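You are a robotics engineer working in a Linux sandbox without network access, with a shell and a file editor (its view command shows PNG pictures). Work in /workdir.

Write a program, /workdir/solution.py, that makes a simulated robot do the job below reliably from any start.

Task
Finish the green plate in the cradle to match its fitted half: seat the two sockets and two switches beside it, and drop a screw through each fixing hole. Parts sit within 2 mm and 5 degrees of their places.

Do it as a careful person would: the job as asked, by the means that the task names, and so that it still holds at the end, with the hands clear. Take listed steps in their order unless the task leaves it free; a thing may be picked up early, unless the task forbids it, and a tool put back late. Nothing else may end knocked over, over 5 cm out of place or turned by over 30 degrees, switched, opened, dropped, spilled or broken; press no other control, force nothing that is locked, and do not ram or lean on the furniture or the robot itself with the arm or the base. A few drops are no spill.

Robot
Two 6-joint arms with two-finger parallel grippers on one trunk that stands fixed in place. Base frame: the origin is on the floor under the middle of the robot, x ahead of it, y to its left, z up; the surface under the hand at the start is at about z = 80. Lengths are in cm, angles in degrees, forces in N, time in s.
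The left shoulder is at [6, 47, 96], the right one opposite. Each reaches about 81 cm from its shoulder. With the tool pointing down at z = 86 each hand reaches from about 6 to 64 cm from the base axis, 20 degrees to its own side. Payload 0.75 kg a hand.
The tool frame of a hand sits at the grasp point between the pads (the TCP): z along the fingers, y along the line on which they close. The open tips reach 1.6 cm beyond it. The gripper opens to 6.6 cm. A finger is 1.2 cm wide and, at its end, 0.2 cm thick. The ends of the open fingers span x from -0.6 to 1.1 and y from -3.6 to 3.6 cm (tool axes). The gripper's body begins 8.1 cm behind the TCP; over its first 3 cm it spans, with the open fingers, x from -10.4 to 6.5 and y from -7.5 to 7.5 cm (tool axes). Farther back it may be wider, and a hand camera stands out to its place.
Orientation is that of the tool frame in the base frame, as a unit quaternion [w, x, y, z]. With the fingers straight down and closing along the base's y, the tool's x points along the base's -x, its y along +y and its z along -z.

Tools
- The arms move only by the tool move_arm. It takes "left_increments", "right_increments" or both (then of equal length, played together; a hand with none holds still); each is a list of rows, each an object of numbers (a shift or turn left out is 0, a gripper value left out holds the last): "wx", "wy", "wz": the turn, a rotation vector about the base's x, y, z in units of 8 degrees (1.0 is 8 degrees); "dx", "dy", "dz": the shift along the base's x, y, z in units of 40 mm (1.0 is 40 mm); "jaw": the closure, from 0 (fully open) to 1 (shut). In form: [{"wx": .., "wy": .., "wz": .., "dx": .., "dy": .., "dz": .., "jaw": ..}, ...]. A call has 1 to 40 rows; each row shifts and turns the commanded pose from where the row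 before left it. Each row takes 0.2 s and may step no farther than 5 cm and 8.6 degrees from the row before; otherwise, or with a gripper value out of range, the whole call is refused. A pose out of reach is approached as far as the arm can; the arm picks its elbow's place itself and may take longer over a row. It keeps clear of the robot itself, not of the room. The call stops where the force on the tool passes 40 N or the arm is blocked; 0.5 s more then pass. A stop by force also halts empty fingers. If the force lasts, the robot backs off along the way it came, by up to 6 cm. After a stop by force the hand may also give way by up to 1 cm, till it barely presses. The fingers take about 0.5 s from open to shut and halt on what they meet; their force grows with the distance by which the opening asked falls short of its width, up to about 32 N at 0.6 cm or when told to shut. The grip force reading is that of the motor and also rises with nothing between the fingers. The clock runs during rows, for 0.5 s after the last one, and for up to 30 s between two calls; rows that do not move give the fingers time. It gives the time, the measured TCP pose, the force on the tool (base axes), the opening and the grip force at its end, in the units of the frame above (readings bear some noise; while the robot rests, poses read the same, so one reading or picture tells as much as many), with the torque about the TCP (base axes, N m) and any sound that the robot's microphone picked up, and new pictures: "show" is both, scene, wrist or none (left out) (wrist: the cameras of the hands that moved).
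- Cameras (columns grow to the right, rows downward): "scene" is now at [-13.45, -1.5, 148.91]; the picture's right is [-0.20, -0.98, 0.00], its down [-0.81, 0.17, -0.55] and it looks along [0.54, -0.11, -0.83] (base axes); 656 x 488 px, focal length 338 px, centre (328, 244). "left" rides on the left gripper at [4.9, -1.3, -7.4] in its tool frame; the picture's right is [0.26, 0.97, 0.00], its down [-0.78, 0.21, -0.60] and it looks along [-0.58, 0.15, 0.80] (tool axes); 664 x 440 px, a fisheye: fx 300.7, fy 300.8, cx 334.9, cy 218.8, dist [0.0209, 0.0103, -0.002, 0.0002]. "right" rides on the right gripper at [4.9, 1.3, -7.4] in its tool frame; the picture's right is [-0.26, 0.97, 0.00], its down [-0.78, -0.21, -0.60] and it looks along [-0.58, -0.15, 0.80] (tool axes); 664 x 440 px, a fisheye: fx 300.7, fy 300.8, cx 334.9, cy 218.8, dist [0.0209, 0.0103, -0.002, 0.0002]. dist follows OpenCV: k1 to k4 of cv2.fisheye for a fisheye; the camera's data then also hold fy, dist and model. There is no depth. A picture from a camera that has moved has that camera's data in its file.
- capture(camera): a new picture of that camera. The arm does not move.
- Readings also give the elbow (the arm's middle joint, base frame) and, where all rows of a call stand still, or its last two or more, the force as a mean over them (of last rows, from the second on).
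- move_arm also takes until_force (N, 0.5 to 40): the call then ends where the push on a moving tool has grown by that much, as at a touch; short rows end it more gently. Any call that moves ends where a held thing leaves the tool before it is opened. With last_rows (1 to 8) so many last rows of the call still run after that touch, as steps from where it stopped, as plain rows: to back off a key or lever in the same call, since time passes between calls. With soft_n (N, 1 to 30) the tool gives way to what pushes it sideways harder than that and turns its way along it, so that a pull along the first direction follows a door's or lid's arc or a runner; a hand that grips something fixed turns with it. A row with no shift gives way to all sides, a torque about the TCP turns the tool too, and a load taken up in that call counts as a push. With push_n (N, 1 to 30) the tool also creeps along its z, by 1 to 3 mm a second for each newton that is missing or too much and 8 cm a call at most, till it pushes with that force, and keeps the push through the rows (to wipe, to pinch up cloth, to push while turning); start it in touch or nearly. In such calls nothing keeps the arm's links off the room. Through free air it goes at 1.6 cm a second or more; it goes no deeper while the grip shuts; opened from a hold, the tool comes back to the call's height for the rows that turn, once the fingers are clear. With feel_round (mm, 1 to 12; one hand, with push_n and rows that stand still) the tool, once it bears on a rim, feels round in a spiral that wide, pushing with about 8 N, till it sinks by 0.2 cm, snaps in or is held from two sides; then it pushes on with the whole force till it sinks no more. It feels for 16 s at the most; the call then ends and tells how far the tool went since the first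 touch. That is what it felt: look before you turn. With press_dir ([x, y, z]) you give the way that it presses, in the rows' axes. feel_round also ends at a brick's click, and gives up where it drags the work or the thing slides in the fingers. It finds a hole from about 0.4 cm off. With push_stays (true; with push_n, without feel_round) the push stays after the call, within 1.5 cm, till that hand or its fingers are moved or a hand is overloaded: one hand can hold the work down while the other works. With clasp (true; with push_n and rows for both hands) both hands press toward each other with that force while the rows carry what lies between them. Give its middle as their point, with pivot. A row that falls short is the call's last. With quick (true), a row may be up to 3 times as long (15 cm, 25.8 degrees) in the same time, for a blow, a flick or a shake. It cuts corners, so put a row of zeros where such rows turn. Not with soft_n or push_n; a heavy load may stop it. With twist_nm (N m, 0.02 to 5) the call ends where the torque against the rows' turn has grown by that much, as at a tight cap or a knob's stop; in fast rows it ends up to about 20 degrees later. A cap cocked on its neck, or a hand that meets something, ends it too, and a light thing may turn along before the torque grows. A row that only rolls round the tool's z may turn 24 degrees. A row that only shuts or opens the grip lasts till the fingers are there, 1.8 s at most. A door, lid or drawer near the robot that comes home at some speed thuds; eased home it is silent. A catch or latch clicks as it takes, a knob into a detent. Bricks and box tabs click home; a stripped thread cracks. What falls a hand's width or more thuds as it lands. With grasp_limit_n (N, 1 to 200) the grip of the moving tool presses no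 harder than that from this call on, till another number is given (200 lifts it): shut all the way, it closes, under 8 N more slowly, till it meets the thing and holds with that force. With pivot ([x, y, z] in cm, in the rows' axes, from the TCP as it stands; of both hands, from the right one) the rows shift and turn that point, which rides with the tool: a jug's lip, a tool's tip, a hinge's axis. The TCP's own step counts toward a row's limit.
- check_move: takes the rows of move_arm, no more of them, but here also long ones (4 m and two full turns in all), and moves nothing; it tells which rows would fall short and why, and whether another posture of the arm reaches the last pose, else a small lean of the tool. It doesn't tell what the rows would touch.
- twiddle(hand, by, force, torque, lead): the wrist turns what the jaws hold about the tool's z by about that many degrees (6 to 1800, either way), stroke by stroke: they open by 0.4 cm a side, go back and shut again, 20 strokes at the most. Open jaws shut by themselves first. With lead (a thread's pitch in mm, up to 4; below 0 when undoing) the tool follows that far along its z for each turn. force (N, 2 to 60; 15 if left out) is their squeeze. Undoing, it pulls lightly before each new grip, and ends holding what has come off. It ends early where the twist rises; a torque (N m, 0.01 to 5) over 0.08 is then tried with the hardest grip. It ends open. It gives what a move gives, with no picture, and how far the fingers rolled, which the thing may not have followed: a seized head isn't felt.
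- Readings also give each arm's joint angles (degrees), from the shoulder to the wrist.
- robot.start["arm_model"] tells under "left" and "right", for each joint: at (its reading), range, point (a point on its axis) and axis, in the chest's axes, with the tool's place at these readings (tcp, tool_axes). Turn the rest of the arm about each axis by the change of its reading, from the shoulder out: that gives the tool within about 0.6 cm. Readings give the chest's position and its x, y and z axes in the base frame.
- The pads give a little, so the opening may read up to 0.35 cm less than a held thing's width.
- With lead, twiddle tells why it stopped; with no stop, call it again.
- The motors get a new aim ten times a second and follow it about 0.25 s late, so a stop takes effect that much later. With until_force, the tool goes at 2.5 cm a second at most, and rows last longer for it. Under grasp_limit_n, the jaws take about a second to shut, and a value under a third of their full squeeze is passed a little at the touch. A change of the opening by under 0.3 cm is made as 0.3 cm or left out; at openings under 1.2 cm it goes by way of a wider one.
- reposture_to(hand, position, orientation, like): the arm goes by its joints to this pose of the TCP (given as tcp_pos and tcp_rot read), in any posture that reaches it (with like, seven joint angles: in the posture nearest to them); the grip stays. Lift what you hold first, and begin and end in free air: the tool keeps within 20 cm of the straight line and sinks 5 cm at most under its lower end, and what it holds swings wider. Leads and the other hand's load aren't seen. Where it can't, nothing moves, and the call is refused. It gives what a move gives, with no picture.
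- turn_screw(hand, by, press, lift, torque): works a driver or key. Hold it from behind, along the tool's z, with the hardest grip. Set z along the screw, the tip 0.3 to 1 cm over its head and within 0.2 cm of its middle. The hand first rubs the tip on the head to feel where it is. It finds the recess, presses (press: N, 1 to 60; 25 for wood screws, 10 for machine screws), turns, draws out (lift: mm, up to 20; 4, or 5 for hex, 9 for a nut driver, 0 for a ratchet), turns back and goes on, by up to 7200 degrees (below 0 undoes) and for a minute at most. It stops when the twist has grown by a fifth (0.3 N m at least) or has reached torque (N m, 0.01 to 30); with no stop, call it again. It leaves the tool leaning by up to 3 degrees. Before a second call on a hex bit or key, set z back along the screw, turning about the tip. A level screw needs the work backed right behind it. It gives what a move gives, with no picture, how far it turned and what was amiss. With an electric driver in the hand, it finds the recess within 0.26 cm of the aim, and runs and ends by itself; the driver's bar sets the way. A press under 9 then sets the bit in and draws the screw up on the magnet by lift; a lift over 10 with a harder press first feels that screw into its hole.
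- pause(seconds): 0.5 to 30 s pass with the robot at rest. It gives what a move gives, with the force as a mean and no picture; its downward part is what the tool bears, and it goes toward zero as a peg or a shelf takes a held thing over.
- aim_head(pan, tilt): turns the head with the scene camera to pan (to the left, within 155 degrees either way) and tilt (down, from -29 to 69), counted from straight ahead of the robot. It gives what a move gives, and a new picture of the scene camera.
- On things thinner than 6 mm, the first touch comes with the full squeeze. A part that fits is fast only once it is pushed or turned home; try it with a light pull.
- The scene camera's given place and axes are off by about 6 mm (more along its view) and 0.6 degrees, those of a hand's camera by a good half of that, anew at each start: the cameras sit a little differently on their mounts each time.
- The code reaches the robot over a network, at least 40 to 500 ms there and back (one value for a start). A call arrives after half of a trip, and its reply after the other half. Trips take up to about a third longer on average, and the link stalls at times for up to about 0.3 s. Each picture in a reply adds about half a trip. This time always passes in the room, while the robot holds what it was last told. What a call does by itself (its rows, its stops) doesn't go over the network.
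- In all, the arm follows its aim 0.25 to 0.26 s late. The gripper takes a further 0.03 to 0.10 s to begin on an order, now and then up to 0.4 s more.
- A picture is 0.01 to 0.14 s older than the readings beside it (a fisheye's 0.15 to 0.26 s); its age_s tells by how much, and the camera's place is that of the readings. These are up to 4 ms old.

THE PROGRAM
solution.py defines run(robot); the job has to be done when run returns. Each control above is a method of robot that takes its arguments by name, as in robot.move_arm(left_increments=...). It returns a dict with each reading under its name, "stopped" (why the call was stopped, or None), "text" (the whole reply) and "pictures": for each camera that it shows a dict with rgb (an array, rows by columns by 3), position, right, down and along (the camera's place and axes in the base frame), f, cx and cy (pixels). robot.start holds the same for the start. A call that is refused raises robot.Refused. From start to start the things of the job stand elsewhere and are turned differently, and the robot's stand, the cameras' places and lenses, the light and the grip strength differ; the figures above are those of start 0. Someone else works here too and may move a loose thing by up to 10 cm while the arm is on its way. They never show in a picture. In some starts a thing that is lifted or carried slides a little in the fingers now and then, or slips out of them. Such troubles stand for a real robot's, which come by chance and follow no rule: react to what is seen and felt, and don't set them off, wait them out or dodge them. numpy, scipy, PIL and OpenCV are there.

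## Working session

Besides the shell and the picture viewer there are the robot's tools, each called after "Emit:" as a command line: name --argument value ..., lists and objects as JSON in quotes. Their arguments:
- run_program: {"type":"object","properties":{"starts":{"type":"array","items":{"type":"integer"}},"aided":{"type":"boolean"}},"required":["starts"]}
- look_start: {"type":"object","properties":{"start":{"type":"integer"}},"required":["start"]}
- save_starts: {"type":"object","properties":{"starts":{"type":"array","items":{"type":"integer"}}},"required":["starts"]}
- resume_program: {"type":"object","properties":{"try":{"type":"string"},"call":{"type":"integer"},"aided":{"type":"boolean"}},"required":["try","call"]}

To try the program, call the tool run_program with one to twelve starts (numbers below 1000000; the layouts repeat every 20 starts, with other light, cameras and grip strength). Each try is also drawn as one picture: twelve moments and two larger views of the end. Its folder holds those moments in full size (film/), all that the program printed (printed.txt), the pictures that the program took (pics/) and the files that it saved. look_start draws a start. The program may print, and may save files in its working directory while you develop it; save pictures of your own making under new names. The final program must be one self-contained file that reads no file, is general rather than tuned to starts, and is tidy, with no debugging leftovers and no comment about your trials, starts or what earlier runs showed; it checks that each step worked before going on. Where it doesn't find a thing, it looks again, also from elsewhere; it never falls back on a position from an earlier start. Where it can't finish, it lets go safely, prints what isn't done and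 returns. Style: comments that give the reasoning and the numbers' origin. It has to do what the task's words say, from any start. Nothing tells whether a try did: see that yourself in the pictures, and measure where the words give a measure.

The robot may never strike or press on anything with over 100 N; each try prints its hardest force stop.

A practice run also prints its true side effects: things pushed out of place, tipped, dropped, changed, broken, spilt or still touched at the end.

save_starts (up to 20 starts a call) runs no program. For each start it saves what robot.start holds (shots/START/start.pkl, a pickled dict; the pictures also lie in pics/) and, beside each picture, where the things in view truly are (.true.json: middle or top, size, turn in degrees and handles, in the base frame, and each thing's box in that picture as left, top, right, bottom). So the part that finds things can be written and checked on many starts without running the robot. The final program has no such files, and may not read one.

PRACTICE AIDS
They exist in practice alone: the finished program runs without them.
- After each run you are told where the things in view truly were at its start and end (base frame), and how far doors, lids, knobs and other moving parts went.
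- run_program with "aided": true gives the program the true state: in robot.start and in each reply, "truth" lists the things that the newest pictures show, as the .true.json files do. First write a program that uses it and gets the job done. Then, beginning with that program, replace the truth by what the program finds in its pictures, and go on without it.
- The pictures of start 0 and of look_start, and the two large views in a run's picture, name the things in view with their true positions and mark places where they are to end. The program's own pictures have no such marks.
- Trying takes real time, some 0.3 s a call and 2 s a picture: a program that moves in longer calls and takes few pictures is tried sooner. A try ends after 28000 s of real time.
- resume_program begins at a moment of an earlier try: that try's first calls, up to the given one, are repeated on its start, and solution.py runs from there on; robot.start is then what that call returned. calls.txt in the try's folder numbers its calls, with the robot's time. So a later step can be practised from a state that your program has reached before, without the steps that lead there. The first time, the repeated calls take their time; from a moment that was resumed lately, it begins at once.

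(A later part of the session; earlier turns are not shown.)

```bash
cd /workdir && cat src/m_parts.py
```

```text
# ---------------------------------------------------------------- sockets and switches

class PartWork:
    """Seats the parts. Only the right arm reaches the slots, and only with the part held by
    its ends and the hand nearly upright; a part it cannot take so is first brought nearer."""

    def __init__(self, place):
        self.place = place
        self.lost = None                     # where a part fell or was missed

    def find(self):
        """Notes the standing parts that are still wanted, by the head's camera, nearest first."""
        place = self.place
        place.park(place.left)
        place.park(place.right)
        parts = spot_parts(place.overview(apply(place.plate, 12 * Y)), place.plate, apply(place.plate, 15 * Y), 35)
        parts.sort(key=lambda part: np.linalg.norm(part.T[:3, 3] - apply(place.plate, 20 * Y)) / 200 - part.score)
        print("found", [(p.kind, round(float(p.score), 2), p.T[:2, 3].round(1).tolist()) for p in parts])  #DEV
        wanted = [kind for kind, _ in place.empty]
        place.parts = [part for kind in PART_WIDTH for part in [one for one in parts if one.kind == kind][:wanted.count(kind)]]
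        place.parts.sort(key=lambda part: np.linalg.norm(part.T[:3, 3] - place.right.chain.shoulder))

    def nearer_arm(self, point):
        """The right arm as far as it looks straight down, beyond that the nearer one."""
        left, right = (np.linalg.norm((point - arm.chain.shoulder)[:2]) for arm in (self.place.left, self.place.right))
        return self.place.right if right < max(left, 54) else self.place.left

    def examine(self, patch):
        """The part at this patch, seen from above and from three sides, or None."""
        place, arm = self.place, self.nearer_arm(patch)
        place.cover(arm, patch)
        lift = (place.floor(patch + circle(3)).max() - TABLE) * Z
        above = place.visit(arm, patch + lift, 18)
        patches = spot_patches(above, place, patch, 6) if above is not None else []
        if not patches:
            return None
        centre = min(patches, key=lambda other: np.linalg.norm(other - patch))
        centre = above.meet(centre - above.eye, centre[2] + lift[2] / 2)
        views = [above] + [place.visit(arm, centre + lift / 2, 17, swing, 36) for swing in (100, 0, -100)]
        part = fit_tumbled([view for view in views if view is not None], place, centre)
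        print("examined", place.robot.n, part.kind, apply(part.T, part.box.mean(0)).round(2), round(angle(part.T[:3, 2], Z)), round(part.score, 2))  #DEV
        if part.stands:
            part.T = pose(turn(Z, yaw_of(part.T)), (*part.T[:2, 3], PART_TOP))
        return part if part.score > 0.65 else None

    def seek(self, spots):
        """Looks with the hands' cameras for a part in any pose, from over each spot in turn."""
        place = self.place
        known = [part.T[:3, 3] for part in place.parts]
        for spot in spots:
            view = place.visit(self.nearer_arm(spot), spot, 24)
            for patch in spot_patches(view, place, spot, 15) if view is not None else []:
                if all(np.linalg.norm((patch - other)[:2]) > 2.5 for other in known):
                    known.append(patch)
                    part = self.examine(patch)
                    if part is not None:
                        return part
        return None

    def next_part(self):
        """The part that was lost, else the nearest that the head sees well, else any that the hands find."""
        place = self.place
        if self.lost is not None:
            spot, self.lost = np.array([*self.lost[:2], TABLE]), None
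            part = self.seek([spot, *(spot + circle(12, 4))])
            if part is not None:
                return part
        self.find()
        doubtful = [part.T[:3, 3] - 2 * Z for part in place.parts if part.score < 0.68]
        place.parts = [part for part in place.parts if part.score >= 0.68]
        around = [(x, y, TABLE - PLATE_TOP) for y in (10, -8, 28, -26) for x in (9, -7)]
        part = place.parts.pop(0) if place.parts else self.seek(doubtful + list(apply(place.plate, around)))
        if part is None:
            raise Trouble("no loose part is in view")
        return part

    def seats(self, kind):
        """The next slot for this kind, and the poses that the part may have in it."""
        slot = next(slot for slot in self.place.empty if slot[0] == kind)
        return slot, [self.place.plate @ pose(turn(Z, yaw), (0, slot[1], FLANGE)) for yaw in (0, 180)]

    def choose_grasp(self, part, arms):
        """For a standing part: the arm, the hand's pose, and whether the part can go straight
        to its slot from there. None if no hand has the reach or the room."""
        options = []
        for arm, side, tilt, lean in itertools.product(arms, (90, -90, 0, 180), (0, 12, -12, 24, -24, 34, -36, -46), (0, 9, -9)):
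            R = aimed(yaw_of(part.T) + side, tilt) @ turn(X, lean)
            may_seat = arm is self.place.right and abs(side) == 90 and abs(tilt) <= 24 and lean == 0
            # For the slot the fingertips end just under the flange, else well under it.
            T = pose(R, apply(part.T, -FLANGE / 2 * Z) + R[:, 2] * (0.38 if may_seat else 0.6))
            stretch = np.linalg.norm(apply(T, -21.5 * Z) - arm.chain.shoulder)
            # A hand that passes a part on reaches 4 cm farther with a little tilt.
            cost = ((abs(tilt) if may_seat else 100 + abs(abs(tilt) - 14)) + 4 * abs(lean) + 8 * (abs(side) != 90)
                    + 3 * max(stretch - 55, 0) + 3 * R[:, 0] @ unit(T[:3, 3] - arm.chain.shoulder))
            if stretch < 61:
                options.append((cost, arm, T, may_seat))
        for _, arm, T, may_seat in sorted(options, key=lambda option: option[0]):
            if (self.place.clearance(T, arm.WIDE) > 0.4
                    and all(arm.posture(pose_) is not None for pose_ in (T, T @ pose(None, -5 * Z), shifted(T, 3 * Z)))):
                return arm, T, may_seat and all(arm.posture(shifted(seat @ inv(part.T) @ T, 4 * Z)) is not None
                                                for seat in self.seats(part.kind)[1])
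        return None

    def measure(self, view, part):
        """Finds the part anew in a close picture; it may have been moved. Tells whether it is there."""
        near = [found.T for found in spot_parts(view, self.place.plate, part.T[:3, 3], 11) if found.kind == part.kind]
        near = sorted(near, key=lambda T: np.linalg.norm(T[:3, 3] - part.T[:3, 3]))[:1]
        prior = stiffness((1, 1, 0.01), (0.1, 0.1, 10)) if view.located else stiffness((1, 1, 0.2), (1, 1, 10))
        fits = []
        for T in near + [part.T]:
            for yaw in (0, 90, 180, 270) if part.kind == "socket" else (0,):
                fits.append(fit_part(view, part.kind, T @ pose(turn(Z, yaw)), prior))
        holes = np.array(part_holes(part.kind)) * (1, 1, 0)
        T, share, count = max(fits, key=lambda fit: fit[2] * darkness(view, apply(fit[0], holes)).mean())
        print("  measure", part.kind, T[:3, 3].round(2), round(yaw_of(T), 1), round(share, 2), [f[2] for f in fits])  #DEV
        if share < 0.5 or count < 50:
            return False
        part.T = T if part.kind == "socket" else stands_for(T, part.T)
        return True

    def pick(self, part, arm, grasp, direct):
        """Takes a standing part, looking at it anew on the way down. Tells whether it can go straight to its slot."""
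        place = self.place
        print("pick", part.kind, arm.side, direct, (inv(part.T) @ grasp)[:3, :3].round(2).tolist())  #DEV
        place.cover(arm, part.T[:3, 3] - 2 * Z)
        place.make_way(arm)
        for _ in range(3):
            arm.travel(grasp @ pose(None, -5 * Z), PLATE_TOP + 3.5)
            expected = part.T
            if not self.measure(place.look(arm), part):
                raise Trouble(f"the {part.kind} is not where it was seen")
            if np.abs(between(stands_for(part.T, expected), expected) * [1, 1, 1, 0, 0, 8]).max() < 1.5:
                break
            choice = self.choose_grasp(part, [arm])
            if choice is None:
                raise Trouble(f"the {part.kind} has been moved out of the {arm.side} hand's reach")
            _, grasp, direct = choice
        else:
            raise Trouble(f"the {part.kind} does not lie still")
        grasp = inv(part.T) @ stands_for(part.T, expected) @ inv(expected) @ grasp
        arm.line(part.T @ grasp @ pose(None, -2 * Z))
        expected = part.T
        if not self.measure(place.look(arm), part) or np.abs(between(part.T, expected) * [1, 1, 1, 0, 0, 8]).max() > 0.8:
            raise Trouble(f"the {part.kind} has moved")
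        arm.settle(part.T @ grasp @ pose(None, -1.3 * Z), (0.3, 0.2, 0.3), 0.7 * Z)
        arm.settle(part.T @ grasp, (0.2, 0.2, 0.1), 0.7 * Z)
        arm.grip(0, grasp_limit_n=200)
        width = PART_LENGTH if abs(grasp[0, 1]) > 0.7 else PART_WIDTH[part.kind]
        print("  gripped", arm.opening, width)  #DEV
        if not -0.6 < arm.opening - width < 0.3:
            raise Trouble(f"the fingers missed the {part.kind}")

        # While the part still stands on the table its height and level are known, which a
        # single picture tells only roughly.
        view = place.look(arm)
        centred = shifted(part.T, arm.hand[:3, 1] * -apply(inv(arm.hand), part.T[:3, 3])[1])
        aside = np.cross(Z, arm.hand[:3, 1])
        fits = [fit_part(view, part.kind, shifted(centred, by * aside), stiffness((0.2, 0.2, 0.003), (0.2, 0.2, 3)), (6, 3, 2, 2))
                for by in (0, 0.15, -0.15, 0.3, -0.3)]
        part.T = max(fits, key=lambda fit: fit[2])[0]
        print("  first fit", [fit[2] for fit in fits], between(centred, part.T)[:3].round(2))  #DEV
        part.held, part.sure, arm.holds = inv(arm.hand) @ part.T, True, part
        self.lift(arm, part, 1.0)
        return direct

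    def lift(self, arm, part, height):
        """Lifts a part; one that lies partly under the plate's rim is first drawn out from there."""
        corners = apply(inv(self.place.plate) @ part.T, part.corners)
        under = CRADLE[1, 0] - np.abs(corners[:, 0]).min()
        if under > 0 and corners[:, 2].mean() < -0.5 and abs(corners[:, 1].mean()) < CRADLE[1, 1]:
            out = self.place.plate[:3, 0] * np.sign(corners[:, 0].mean())
            arm.line(shifted(arm.hand, under * out + 0.3 * Z), pace=0.5, free=False)
        arm.line(shifted(arm.hand, height * Z), pace=0.7, free=part.sure)

    def rescue(self, part):
        """Takes a part that lies anyhow, so as to stand it up, and gives the arm.

        The hand leans toward the part's face as far as it can. Leaning the other way it then
        sets the part down up to 90 degrees nearer to upright; face down takes two such turns.
        """
        place, options = self.place, []
        fingers = hand_points(Arm.WIDE)[0]
        for axis, sign, askew, tilt, depth in itertools.product(range(3), (1, -1), (0, 12, 24), range(-48, 41, 8), (0.8, 0.4, 0.1)):
            line = sign * part.T[:3, axis]
            slope = 90 - angle(line, Z)
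            lean = slope - np.clip(slope, -askew, askew)
            R = turn(Z, bearing(line) - 90) @ turn(X, lean) @ aimed(0, tilt)
            T = pose(R, apply(part.T, part.box.mean(0) if axis == 2 else -FLANGE / 2 * Z) + depth * R[:, 2])
            T[2, 3] += max(TABLE + 0.12 - apply(T, fingers)[:, 2].min(), 0)
            cost = (2 * max(angle(R[:, 2], -part.T[:3, 2]) - 32, 0) + 0.5 * angle(R[:, 2], -Z) + askew
                    + (0, 10, 200)[axis] - 30 * depth)
            for arm in (place.right, place.left) if abs(lean) < 45 else ():
                if np.linalg.norm(apply(T, -21.5 * Z) - arm.chain.shoulder) < 61:
                    options.append((cost + 10 * (arm is not self.nearer_arm(T[:3, 3])), arm, T, line))
        for cost, arm, T, line in sorted(options, key=lambda option: option[0]):
            path = [T @ pose(None, -back * Z) for back in (4.5, 2, 0)]
            if (min(place.clearance(one, opening) for one in path for opening in (arm.WIDE, PART_LENGTH)) > 0.1
                    and all(arm.posture(one) is not None for one in path + [shifted(T, 4 * Z)])):
                break
        else:
            raise Trouble(f"no arm can take the {part.kind}")
        print("rescue", arm.side, round(cost), "lean", round(angle(T[:3, 2], -Z)), (inv(part.T) @ T)[:3, 1:].T.round(2).tolist())  #DEV
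        place.cover(arm, part.T[:3, 3])
        place.make_way(arm)
        arm.travel(path[0], place.HIGH)
        place.look(arm)
        arm.settle(path[0], (0.3, 0.2, 0.4), Z, 3)
        arm.line(T, pace=0.5, free=False)
        arm.line(T, pace=0.5, free=False)
        arm.grip(0, grasp_limit_n=200)
        print("  gripped", arm.opening, apply(inv(T), arm.hand[:3, 3]).round(2))  #DEV
        if arm.opening < 0.3:
            raise Trouble(f"the fingers missed the {part.kind}")
        squared = nudged(part.T, np.r_[0, 0, 0, np.cross(line, T[:3, 1])])
        part.held, arm.holds = inv(arm.hand) @ squared, part
        self.lift(arm, part, 3.0)
        return arm

    def check_hold(self, arm, part):
        """Measures how the part sits in the fingers now.

        A part that slides goes down by its weight. That much is taken from the picture, which
        is good to 0.3 mm across the line of sight and 1.5 mm along it; any other change
        leaves the pose unsure.
        """
        close = self.place.look(arm)
        close.T = arm.mount
        seen = fit_held(close, part.kind, part.held) if arm.opening > 1 else None
        if seen is None:
            raise Trouble(f"the {part.kind} has slipped")
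        change, down = between(part.held, seen), -part.held[:3, 2]
        sight = unit((seen[:3, 3] - close.eye) * (1, 0, 1))
        weight = np.diag([1, 0, 1]) / 0.03 ** 2 + np.outer(sight, sight) * (0.15 ** -2 - 0.03 ** -2)
        slide = down @ weight @ change[:3] / (down @ weight @ down + 0.2 ** -2)
        rest = change[:3] - slide * down
        part.sure &= rest @ weight @ rest < 12 and abs(change[4]) < np.radians(8)
        print("  hold", part.sure, (change * [1, 1, 1, 57, 57, 57]).round(2), "slide", round(slide, 2), "rest", round(rest @ weight @ rest, 1))  #DEV
        part.held = shifted(part.held, slide * down + rest - sight * (sight @ rest)) if part.sure else seen

    def set_down(self, arm, part):
        """Sets the part on a free spot, as upright as the hand can lean, for the right hand to take anew."""
        place, upright = self.place, part.held[:3, :3].T

        def rested(hand):
            points = np.vstack([apply(part.held, part.corners), hand_points(arm.WIDE)[0]])
            return shifted(hand, (TABLE - apply(hand, points)[:, 2].min()) * Z)
        shortfalls = sorted({max(angle(upright[:, 2], -Z) - lean, 0) for lean in (52, 46, 38, 28, 14)})
        spots = place.free_spots(part, arm)[:40]
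        for short, swing, spot in itertools.product(shortfalls, (0, 45, -45, 90, -90, 180), spots):
            R = turn(np.cross(upright[:, 2], -Z) + 1e-9, short) @ upright
            hand = rested(pose(turn(Z, bearing(spot - arm.chain.shoulder) + swing + 90 - bearing(R[:, 1])) @ R, spot))
            if place.clearance(hand, arm.WIDE) > 0.1 and all(arm.posture(shifted(hand, up * Z)) is not None for up in (0, 5)):
                break
        else:
            raise Trouble(f"the {part.kind} cannot be set down")
        print("  stage", spot.round(1), swing, "short", round(short))  #DEV
        arm.travel(shifted(hand, 1.5 * Z), PLATE_TOP + 2 + max(hand[2, 3] - TABLE, 1.2 if part.stands else 3.5))
        if part.sure:
            self.check_hold(arm, part)
        else:
            place.look(arm)
        arm.settle(shifted(rested(hand), 0.5 * Z), (0.5, 0.5, 0.2), Z, 2)
        arm.line(shifted(rested(hand), -0.1 * Z), pace=0.2, free=False)
        arm.release(arm.WIDE)
        self.lost = None if part.stands else spot

    def seat(self, arm, part):
        """Lowers the part into its slot: the terminals first, which have room, then the body,
        which has 1 mm a side. A body that meets the plate stops 1 cm over its seat; one that
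        goes in gets on till the fingertips meet the plate, and drops the rest when let go.
        Tells whether it went in."""
        place = self.place
        slot, seats = self.seats(part.kind)
        turned = 0 if part.kind == "socket" else int((seats[0] @ inv(part.held))[:3, 0] @ place.plate[:3, 1] > 0)

        def over(height):
            return shifted(self.seats(part.kind)[1][turned], height * Z) @ inv(part.held)

        def offset():
            return apply(inv(self.seats(part.kind)[1][0]), (arm.hand @ part.held)[:3, 3])
        arm.travel(over(3.0), PLATE_TOP + 3.5)
        for _ in range(4):
            self.check_hold(arm, part)
            if not part.sure:
                return False
            arm.settle(over(2.0), (0.12, 0.15, 0.25), 0.6 * Z)
            arm.settle(over(1.35), (0.07, 0.07, 0.15), 0.4 * Z)
            lowest = PLATE_TOP + 0.05 - apply(over(0), hand_points(arm.opening)[0])[:, 2].min()
            for height in (0.65, lowest):
                arm.line(over(max(height, lowest, 0.1)), pace=0.15, free=False)
                print("  down", offset().round(2), round(lowest, 2))  #DEV
                if offset()[2] > 0.9:
                    break
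            if offset()[2] < 0.7:
                arm.release(arm.WIDE)
                return True
            arm.line(shifted(arm.hand, (2.8 - offset()[2]) * Z), pace=0.5, free=False)
        return False

    def is_seated(self, view, slot):
        """Whether a picture shows the slot's part in its place: the task allows 2 mm and 5 degrees."""
        kind, y = slot
        seat = self.place.plate @ pose(None, (0, y, FLANGE))
        T, share, count = fit_part(view, kind, seat, stiffness((0.1, 0.1, 0.02), 1), (6, 3, 2))
        off = between(seat, T)
        print("  seated", (off * [1, 1, 1, 57, 57, 57]).round(2), round(share, 2), count)  #DEV
        right_way = kind == "switch" or np.median(darkness(view, apply(T, np.array(SOCKET_HOLES) * (1, 1, 0)))) > 0.3
        return right_way and share > 0.55 and count > 40 and np.abs(off * [1, 1, 1, 2.3, 2.3, 2.3]).max() < 0.2

    def review(self):
        """Looks at the plate after a mishap: it may have shifted in the cradle, and a part may sit after all."""
        place = self.place
        views = place.plate_views()
        bare = [copy.copy(view) for view in views if view.located]
        for view in bare:
            view.free = view.free * ~grown(cv2.erode(view.pale, disc(2)) > 0.5, 8)
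        if bare:
            place.fit_plate(bare, (6, 3, 2))
        place.empty[:] = [slot for slot in place.empty if not any(self.is_seated(view, slot) for view in views)]

    def step(self):
        """Takes one part, and seats it or brings it to where it can be taken better."""
        place = self.place
        if self.lost is not None and box_distance(self.lost, place.plate, CRADLE) < 8:
            self.review()
        if not place.empty:
            return
        part = self.next_part()
        self.lost = part.T[:3, 3]
        choice = self.choose_grasp(part, (place.right, place.left)) if part.stands else None
        if choice is None:
            self.set_down(self.rescue(part), part)
        elif not (self.pick(part, *choice) and self.seat(choice[0], part)):
            self.set_down(choice[0], part)
        else:
            slot, (seat, _) = self.seats(part.kind)
            self.lost = seat[:3, 3]
            if not self.is_seated(place.look(place.right), slot):
                raise Trouble(f"the {part.kind} does not sit in its slot")
            place.empty.remove(slot)
            self.lost = None
```

```bash
cd /workdir && cat src/p_spot_screws.py src/q_screws.py src/z_job.py
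```

```text
# ---------------------------------------------------------------- seeing screws

HEAD_RADIUS, SHANK_RADIUS = 0.28, 0.135
SHANK = 1.7                      # from the middle of the head to the tip


class Screw:
    """A screw: the middle of its head, and the direction from there to its tip."""
    box = np.array([[-0.1, -0.2, -0.2], [SHANK, 0.2, 0.2]])

    def __init__(self, head, axis, score):
        self.head, self.axis, self.score = head, axis, score
        self.lying = axis[2] > -0.5
        across = unit(np.cross(Z + 1e-6 * X, axis))
        self.T = pose(np.column_stack([axis, across, np.cross(axis, across)]), head)
        self.middle, self.tip = head + 0.8 * axis, head + SHANK * axis


def balanced(inside, around):
    """A stencil that counts for a shape and as much against the band round it."""
    band = around & ~inside
    return [inside - band * inside.sum() / band.sum()]


def find_heads(views, centre, reach, cell, least):
    """Standing screws whose heads are on the centre's level. A domed head's outline lies 0.07 lower."""
    def stencil(points):
        radius = np.linalg.norm(points, axis=-1)
        return balanced(radius < HEAD_RADIUS, radius < 1.6 * HEAD_RADIUS)
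    found = find_shape(views, lambda view: [view.steel], stencil, 0.48, centre, reach, centre[2] - 0.07, [0], cell, least)
    return [Screw(T[:3, 3] + 0.07 * Z, -Z, score) for score, T in found]


def find_lying(views, centre, reach, floor, yaws, cell, least):
    """Steel shapes of a screw that lies on this floor. It rests on head and tip, 5 degrees aslant."""
    def stencil(points):
        return balanced(*(within(points, 0 * X, 1.8 + rim, 0.25 + rim) | within(points, -0.8 * X, 0.2 + rim, 0.52 + rim)
                          for rim in (0, 0.36)))
    found = find_shape(views, lambda view: [view.gleam], stencil, 1.2, centre, reach, floor + 0.22, yaws, cell, least)
    return [Screw(apply(T, (-0.8, 0, 0.06)), T[:3, :3] @ turn(Y, 5) @ X, score) for score, T in found]


def focused(views, screw):
    """The screw where the pictures agree best: a lying one by its turn, a standing one by its height."""
    if screw.lying:
        yaws = bearing(screw.axis) + np.r_[-12:13:3, 168:193:3]
        return (find_lying(views, screw.middle, 0.4, screw.head[2] - HEAD_RADIUS, yaws, 0.03, 0) or [screw])[0]
    best = (find_heads(views, screw.head, 0.3, 0.03, 0) or [screw])[0]
    for step in (0.9, 0.9, 0.4, 0.2, 0.1, 0.05):
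        near = [found for way in (Z, -Z) for found in find_heads(views, best.head + step * way, 0.1 + step, 0.03, 0.2)]
        best = max([best] + near, key=lambda found: found.score)
    return best


def spot_screws(views, place, centre, reach):
    """The loose screws in these pictures. Tacks and the screws that hold block and cradle
    down look the same from above, but do not stand proud."""
    found = []
    for height in (SHANK, SHANK + 0.8, SHANK + 1.4):      # on the cloth, in one of the block's holes, on the block
        found += find_heads(views, np.r_[centre[:2], TABLE + height], reach, 0.08, 0.33)
    for level in (TABLE, BLOCK_TOP):
        found += [screw for screw in find_lying(views, centre, reach, level, range(0, 360, 10), 0.08, 0.25) if place.floor(screw.head) == level]
    # The table goes on for 2.8 cm beyond the magenta, under a dark hem and a wooden strip.
    found = [focused(views, screw) for screw, inland in zip(found, place.cloth.inland([screw.middle for screw in found]))
             if inland > -2.2 and box_distance(screw.head, place.plate, CRADLE + [0 * Z, 5 * Z]) > 0]
    screws = []
    for screw in sorted(found, key=lambda screw: -screw.score):
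        proud = screw.lying or 0.4 < screw.head[2] - place.floor(screw.head) < SHANK + 0.25
        if proud and screw.score > 0.35 and all(box_distance(screw.head, other.T, other.box) > 0.3 for other in screws):
            screws.append(screw)
    return screws


def hole_state(view, plate, slot, x):
    """Whether a seated part's fixing hole is "empty" (a dark dot), "filled" (a grey disc as wide
    as a head, not only as hole or shank) or has a screw "stuck" in it. None if it is hidden."""
    seat = plate @ pose(None, (0, slot[1], FLANGE))
    at = apply(fit_part(view, slot[0], seat, stiffness((0.1, 0.1, 0.001), (0.01, 0.01, 1)), (5, 3, 2))[0], x * X)
    ring = at + circle(0.3)
    if sample(view.free, view.project(ring)).min() < 1:
        return None
    across = unit(np.cross(Z, at - view.eye))
    steps = np.arange(-0.4, 0.41, 0.02)
    profile = np.max([darkness(view, at + np.outer(steps, across) + h * Z) for h in (0, 0.05, 0.1, 0.15, 0.2)], 0)
    width = np.ptp(steps[profile >= 0.35 * profile.max()])
    middle, around = darkness(view, [at])[0], darkness(view, ring).max()
    print("  state", slot[1], x, "middle", round(float(middle), 2), "around", round(float(around), 2), "width", round(width, 2))  #DEV
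    if middle > 0.4 and around < 0.4 * middle:
        return "empty"
    return "filled" if width > 0.44 else "stuck"


def fit_held_screw(views, mount, screw):
    """The screw between the fingers, in the hand frame, from pictures with a socket behind it.

    It mirrors what is round it, so it is told only as the shape that is neither white nor
    strongly coloured in any picture; that also takes out the socket's holes and most shadow.
    """
    view = copy.copy(views[0])
    view.T = mount
    fingers = finger_mask(view.lens, mount, view.opening)
    near = (np.linalg.norm(view.lens.pixels - view.project(screw.head), axis=-1) < 70) & ~fingers
    whites = [np.percentile(one.low[near], 85) for one in views]
    light = np.max([one.low / white for one, white in zip(views, whites)], 0)
    colour = np.max([(one.high - one.low) / white for one, white in zip(views, whites)], 0)
    light = np.float32(np.where(fingers, 1, blur(light, 0.5)))
    light /= cv2.morphologyEx(light, cv2.MORPH_CLOSE, disc(9)) + 0.01
    light = cv2.morphologyEx(light, cv2.MORPH_OPEN, np.ones((1, 7)))       # a lit shank is dark at its rims only
    solid = ramp(light, 0.9, 0.75) * ramp(blur(colour, 0.7), 0.28, 0.15)
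    used = near & (np.abs(view.eye[1] + 10.5 * view.lens.all_rays @ mount[1, :3]) < 0.7)
    uv, solid = view.lens.pixels[used], 2 * solid[used] - 1

    def best_of(start, shifts, pitches, leans):
        across = unit(np.cross(Y, start.head - view.eye))
        found = []
        for shift, pitch, lean in itertools.product(shifts, pitches, leans):
            head = start.head + shift * across
            axis = unit(turn(Y, pitch) @ start.axis + np.radians(lean) * Y)
            ends = np.array([head, head + (SHANK - SHANK_RADIUS) * axis])
            (a, b), scale = view.project(ends), view.lens.f[0] / np.linalg.norm(ends - view.eye, axis=1)
            along = np.clip((uv - a) @ (b - a) / ((b - a) @ (b - a) + 1e-9), 0, 1)
            shank = np.linalg.norm(uv - a - np.outer(along, b - a), axis=1) - SHANK_RADIUS * scale[1]
            flat = np.hypot(np.cos(np.radians(angle(axis, head - view.eye))), 0.5)
            cap = np.linalg.norm((uv - a) / (1, min(flat, 1)), axis=1) - HEAD_RADIUS * scale[0]
            score = ramp(np.minimum(shank, cap), 0.7, -0.7) @ solid
            found.append((score - 30 * np.linalg.norm(head - screw.head) - 0.1 * angle(axis, screw.axis), head, axis))
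        score, head, axis = max(found, key=lambda match: match[0])
        return Screw(head, axis, score)
    rough = best_of(screw, (-0.4, -0.2, 0, 0.2, 0.4), range(-72, 73, 6), (-10, -5, 0, 5, 10))
    return best_of(rough, np.linspace(-0.15, 0.15, 11), range(-10, 11), (-3, -1.5, 0, 1.5, 3))


# ---------------------------------------------------------------- the screws

class ScrewWork:
    """Drops the screws in, with the right hand. A screw is held by its head, where it can
    pivot about the closing line under a push of 1 to 2 N at its tip."""
    SLANT = 20                   # degrees toward the camera at which the tip shows clear of the fingers
    CARRY = FACE + 3.0           # the fingertips' height on the way

    def __init__(self, place):
        self.place, self.arm = place, place.right
        self.open = [(slot, x) for slot in SLOTS for x in (FIXING, -FIXING)]
        self.held = None                     # the screw that is held, in the hand frame
        self.searches = 0

    def spot(self, views):
        place = self.place
        place.screws = spot_screws(views, place, apply(place.plate, (-1, -21, 0)), 28)
        print("screws", [(round(float(s.score), 2), int(s.lying), s.head.round(1).tolist()) for s in place.screws])  #DEV

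    def search(self):
        """Looks the table over anew, each time from other sides and a little farther."""
        place, views = self.place, []
        self.searches += 1
        spread = 1 + 0.15 * min(self.searches, 3)
        for x, y in place.ROUND:
            target = apply(place.plate, (x if x < 0 else x * spread + 3, (y + 15) * spread - 15, TABLE - PLATE_TOP))
            view = place.visit(self.arm, target, 18, (0, 50, -50)[self.searches % 3])
            if view is not None and view.located:
                views.append(view)
                place.cloth.add(view)
        self.spot(views)

    def choose_grasp(self, screw):
        """The hand's pose and opening. A lying screw is taken across its length with the
        fingertips on the table, a standing one from any side and at the slant that suits the hole."""
        arm, options, floor = self.arm, [], self.place.floor(screw.head)
        outward = bearing(screw.head - arm.chain.shoulder)
        yaws = bearing(screw.axis) + np.array([0, 180]) if screw.lying else outward + np.arange(-150, 151, 15)
        for yaw, tilt, aside in itertools.product(yaws, range(-30, 31, 10), (0.1, 0.3, -0.25, 0.4, -0.42)):
            for variant in (0, 12, -12) if screw.lying else (0.55, 0.3):
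                R = aimed(yaw, tilt)
                if screw.lying:
                    R = turn(screw.axis, variant) @ R
                    T = pose(R, screw.head - aside * R[:, 0] - Z)
                    cost = 0.3 * angle(R.T @ screw.axis, turn(Y, self.SLANT) @ Z)
                else:
                    T = pose(R, screw.head - R @ (aside, 0, -variant))
                    cost = abs(tilt + self.SLANT) + 15 * (tilt > 0) + abs(yaw - outward) / 15 + 60 * (0.55 - variant)
                T[2, 3] = max(T[2, 3], floor + (0.06 if screw.lying else 0.18) + 0.5 * abs(R[2, 0]) + 0.4 * abs(R[2, 1]))
                depth = -apply(inv(T), screw.head)[2]
                options.append((cost + 200 * max(0.2 - depth, 0) + 200 * max(abs(aside) - 0.2, 0), T))
        best = np.inf, None, None
        for cost, T in sorted(options, key=lambda option: option[0]):
            for opening, extra in ((1.6, 0), (1.25, 8)):
                if cost + extra < best[0]:
                    room = self.place.clearance(T, opening, floor)
                    total = cost + extra + 150 * max(0.6 - room, 0)
                    if room > 0.02 and total < best[0] and all(arm.posture(shifted(T, h * Z)) is not None for h in (0, 4)):
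                        best = total, T, opening
        if best[1] is None:
            raise Trouble("the fingers have no room at a screw")
        print("grasp", screw.head.round(2), screw.lying, "cost", round(best[0]), best[2], "axis", (best[1][:3, :3].T @ screw.axis).round(2), "room", round(self.place.clearance(best[1], best[2], floor), 2))  #DEV
        return best[1:]

    def pick(self, screw):
        place, arm = self.place, self.arm
        place.screws.remove(screw)
        grasp, opening = self.choose_grasp(screw)
        arm.set_jaw(3.0)
        arm.travel(shifted(grasp, max(2.2, FACE + 0.6 - grasp[2, 3]) * Z), self.CARRY)
        view = place.look(arm)
        seen = [focused([view], screw)] if screw.lying else find_heads([view], screw.head, 0.4, 0.02, 0)
        print("  seen", [(round(float(s.score), 2), (s.head - screw.head).round(2), round(angle(s.axis, screw.axis))) for s in seen[:1]])  #DEV
        if not seen or seen[0].score < 0.3 or np.linalg.norm(seen[0].head - screw.head) > 0.35:
            raise Trouble("a screw is not where it was seen")
        grasp = shifted(grasp, seen[0].head - screw.head)
        arm.set_jaw(opening)
        arm.settle(shifted(grasp, max(1.1, TABLE + 2.3 - grasp[2, 3]) * Z), (0.12, 0.12, 0.2), 0.5 * Z)
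        if screw.lying:
            arm.settle(shifted(grasp, 0.3 * Z), (0.12, 0.12, 0.15), 0.5 * Z)
            arm.line(shifted(grasp, -0.1 * Z), pace=0.15, free=False)
        else:
            arm.settle(grasp, (0.13, 0.1, 0.1), 0.3 * Z, 4)
        arm.grip(0, grasp_limit_n=200)
        hand = inv(arm.hand)
        self.held = Screw(apply(hand, seen[0].head) * (1, 0, 1), unit(hand[:3, :3] @ screw.axis * (1, 0, 1)), 0)
        print("  gripped", arm.opening, apply(hand, seen[0].head).round(2))  #DEV
        arm.holds = screw
        self.check_grip()
        arm.line(shifted(arm.hand, 2.0 * Z), pace=0.3, free=False)

    def check_grip(self):
        """The pads give a little: a head reads 0.43, the shank under 0.2."""
        if not 0.3 < self.arm.opening < 0.65:
            raise Trouble("the fingers do not hold a screw's head")

    def slant(self):
        return np.degrees(np.arctan2(self.held.axis[0], self.held.axis[2]))

    def hangs_well(self):
        """At less slant the head hides the tip; at more the picture does not tell the slant."""
        return -3 < self.slant() < 29

    def straighten(self):
        """Pivots the held screw to the right slant against a side of the block.

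        The hand tilts till the screw points down at the wood, and sets the tip on it. The head
        then swings up about the tip, so that this need not slide, while the hand tilts back.
        """
        place, arm, head = self.place, self.arm, self.held.head
        way = np.sign(self.slant() - self.SLANT)
        options = []
        for out, along, start in itertools.product((X, -X, Y, -Y), (0, 0.6, -0.6), (30, 40, 50, 58)):
            if place.block is None:
                break
            tip = apply(place.block, (out + along * np.cross(Z, out)) * BLOCK[1] + SHANK_RADIUS * out - 0.6 * Z)
            out = place.block[:3, :3] @ out

            def at(off_plumb, slant):
                R = aimed(bearing(way * out), way * off_plumb - slant)
                return pose(R, tip + turn(np.cross(Z, out), off_plumb) @ Z * (SHANK - SHANK_RADIUS) - R @ head)
            # The arm gives way by as much as 6 degrees of the swing.
            swing = [at(*pair) for pair in np.linspace((start, self.slant()), (12, self.SLANT - 6 * way), 4)]
            path = [shifted(swing[0], 0.9 * out + 3 * Z), shifted(swing[0], 0.7 * out), *swing, shifted(swing[-1], out + 2.5 * Z)]
            near = min([np.linalg.norm((other.middle - tip - out)[:2]) for other in place.screws], default=9)
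            if near > 2.5 and min(place.clearance(T, 0.5) for T in path) > 0.1:
                postures = [arm.posture(T) for T in path]
                if all(q is not None for q in postures):
                    strain = max(np.abs(q[3:] - (0, 1.2, 0)).sum() for q in postures)
                    options.append((strain + abs(along) + start / 20, path))
        if not options:
            raise Trouble("there is no free side of the block to turn the screw against")
        path = min(options, key=lambda option: option[0])[1]
        print("  straighten from", round(self.slant()), "tilt", round(angle(path[2][:3, 2], -Z)), "at", apply(inv(place.block), path[2][:3, 3]).round(1), len(options))  #DEV
        arm.travel(path[0], self.CARRY)
        place.look(arm)
        arm.settle(path[1], (0.2, 0.3, 0.2), 0.5 * Z, 3)
        arm.line(*path[2:-1], pace=0.8, free=False)
        arm.line(path[-1], free=False)
        self.held = Screw(head, turn(Y, self.SLANT) @ Z, 0)

    def plumb(self, tip):
        """The hand's pose at which the held screw hangs plumb with its tip there."""
        R = aimed(bearing(tip - self.arm.chain.shoulder), -self.slant())
        R = cv2.Rodrigues(np.cross(R @ self.held.axis, -Z))[0] @ R
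        return pose(R, tip - R @ self.held.tip)

    def measure(self, slot):
        """Measures how the screw sits in the fingers, before the face of the nearer socket."""
        place, arm, views = self.place, self.arm, []
        y = min((y for kind, y in SLOTS if kind == "socket"), key=lambda y: abs(y - slot[1]))
        for aside, distance in ((-0.45, 3.0), (0.45, 1.8)):
            backdrop = apply(place.plate, (0.3, y + aside, FLANGE))
            T = self.plumb(backdrop)
            T = shifted(T, distance * unit((T @ arm.mount)[:3, 3] - backdrop))
            if views or np.linalg.norm(T[:3, 3] - arm.hand[:3, 3]) < 7:
                arm.line(T)
            else:
                arm.travel(T, self.CARRY)
            self.check_grip()
            views.append(place.look(arm))
        before = self.held  #DEV
        self.held = fit_held_screw(views, arm.mount, self.held)
        print("  held", self.place.robot.n, self.held.head.round(2), "slant", round(self.slant(), 1), "lean", round(57 * self.held.axis[1], 1), "score", round(self.held.score), "tip moved", (self.held.tip - before.tip).round(2))  #DEV

    def insert(self, slot, x):
        """Pecks at the hole till the tip goes in, and tells whether it did.

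        The rounded tip draws the loose part under it from 1.2 mm off. Each push goes only 3 mm
        beyond where the tip is (2 N), so that a miss hardly pivots the screw.
        """
        place, arm = self.place, self.arm
        seat = place.plate @ pose(None, (0, slot[1], FLANGE))
        under = apply(seat, x * X)

        def tip():
            return apply(arm.hand, self.held.tip)
        arm.line(self.plumb(under + 1.3 * Z))
        view = place.look(arm)
        view.free = view.free * ~grown(hull_mask(view.lens, box_corners(inv(arm.mount) @ self.held.T, Screw.box)), 1)
        T, share, _ = fit_part(view, slot[0], seat, stiffness((0.1, 0.1, 0.001), (0.01, 0.01, 1)), (5, 3, 2))
        target = apply(T if share > 0.4 else seat, x * X)
        print("  hole", (target - under).round(2), round(share, 2))  #DEV
        for _ in range(2):
            arm.settle(self.plumb(target + 0.35 * Z), (0.08, 0.07, 0.15), 0.4 * Z, 4)
            arm.line(self.plumb(target - 0.25 * Z), pace=0.12, free=False)
            depth, gain = FACE - tip()[2], 1
            print("  peck", self.place.robot.n, (tip() - target).round(2))  #DEV
            while 0.03 < depth < 0.75 and gain > 0.07:
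                aim = under if depth > 0.2 else target
                arm.line(self.plumb(aim - min(depth + 0.33, 0.95) * Z), pace=0.12, free=False)
                depth, gain = FACE - tip()[2], FACE - tip()[2] - depth
                print("    on", (tip() - target).round(2))  #DEV
            if depth > 0.72:
                return True
            arm.line(shifted(arm.hand, (depth + 0.8) * Z), pace=0.3, free=False)
        return False

    def press_home(self, slot, x):
        """Taps a screw that has stuck on its way down with the shut fingers, by 2 N at a time."""
        arm = self.arm
        head = apply(self.place.plate, (x, slot[1], FLANGE + 0.25))
        T = pose(aimed(bearing(head - arm.chain.shoulder)), head)
        arm.set_jaw(0)
        arm.travel(shifted(T, 2.2 * Z), self.CARRY)
        arm.settle(shifted(T, 1.5 * Z), (0.15, 0.08, 0.2), 0.5 * Z)
        for _ in range(6):
            height = arm.hand[2, 3] - head[2]
            if height > 0.15:
                arm.line(shifted(T, (height - 0.35) * Z), pace=0.12, free=False)
        arm.release(3.0, 2.5)

    def step(self):
        """Brings one screw into the next open hole; the standing ones go first, as they are in the way."""
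        place, arm = self.place, self.arm
        if not place.screws:
            self.search()
        if not place.screws:
            raise Trouble("no loose screw is in view")
        self.pick(min(place.screws, key=lambda screw: screw.lying - screw.head[2] / 10 - min(screw.score, 0.5) * 10))
        slot, x = self.open[0]
        for _ in range(6):
            if not self.hangs_well():
                self.straighten()
            self.measure(slot)
            if self.hangs_well() and self.insert(slot, x):
                break
        else:
            raise Trouble("a screw does not go into its hole")
        arm.release(1.6, 2.5)
        state = hole_state(place.look(arm), place.plate, slot, x)
        if state == "stuck":
            self.press_home(slot, x)
            state = hole_state(place.look(arm), place.plate, slot, x)
        if state == "empty":
            raise Trouble("the screw is not in its hole")
        self.open.pop(0)

    def set_down(self):
        """Lays the held screw on a free spot, from which it can be taken anew."""
        place, arm = self.place, self.arm
        spot = place.free_spots(arm.holds, arm)[0]
        T = pose(aimed(bearing(spot - arm.chain.shoulder)), spot + 2.2 * Z)
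        arm.travel(T, self.CARRY)
        arm.line(shifted(T, (TABLE + 0.15 - min(apply(T, self.held.tip)[2], T[2, 3] - 0.2)) * Z), pace=0.4, free=False)
        arm.release(3.0)


# ---------------------------------------------------------------- the job

class Job:
    def __init__(self, robot):
        self.place = Workplace(robot)
        self.parts, self.screws = PartWork(self.place), ScrewWork(self.place)
        self.troubles = Trouble, robot.Refused

    def persist(self, step, left, allowed):
        """Repeats a step till nothing is left for it, or it has failed so often."""
        for _ in range(3 * allowed):
            if not left:
                return
            checkpoint(self)  #DEV
            try:
                step()
            except self.troubles as trouble:
                say(self.place.robot.n, str(trouble)[-75:])  #DEV
                self.free_hands()
                allowed -= 1
                if allowed == 0:
                    raise
                print(f"Trying again: {trouble}.")
        raise Trouble("the work does not get on")

    def free_hands(self):
        """Sets down what a hand still holds, and lifts the hands clear."""
        for arm in (self.place.left, self.place.right):
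            if isinstance(arm.holds, Part):
                self.parts.lost = arm.hand[:3, 3]
            if arm.opening < 0.1:
                arm.holds = None
            rise = PLATE_TOP + 3 - arm.hand[2, 3]
            if arm.holds is None and arm.jaw == 1:
                arm.release(arm.opening + 1.2, max(rise, 0.5))
            elif rise > 0:
                arm.line(shifted(arm.hand, rise * Z), pace=0.7, free=False)
            try:
                if isinstance(arm.holds, Part):
                    self.parts.set_down(arm, arm.holds)
                elif arm.holds is not None:
                    self.screws.set_down()
            except self.troubles as trouble:
                print(f"Letting go: {trouble}.")
                say(self.place.robot.n, "letting go", str(trouble)[-75:])  #DEV
                arm.release(arm.opening + 1.2)

    def do(self):
        self.screws.spot(self.place.survey())
        self.work()

    def work(self):
        self.persist(self.parts.step, self.place.empty, 5)
        self.persist(self.screws.step, self.screws.open, 5)
        self.place.park(self.place.right)
```

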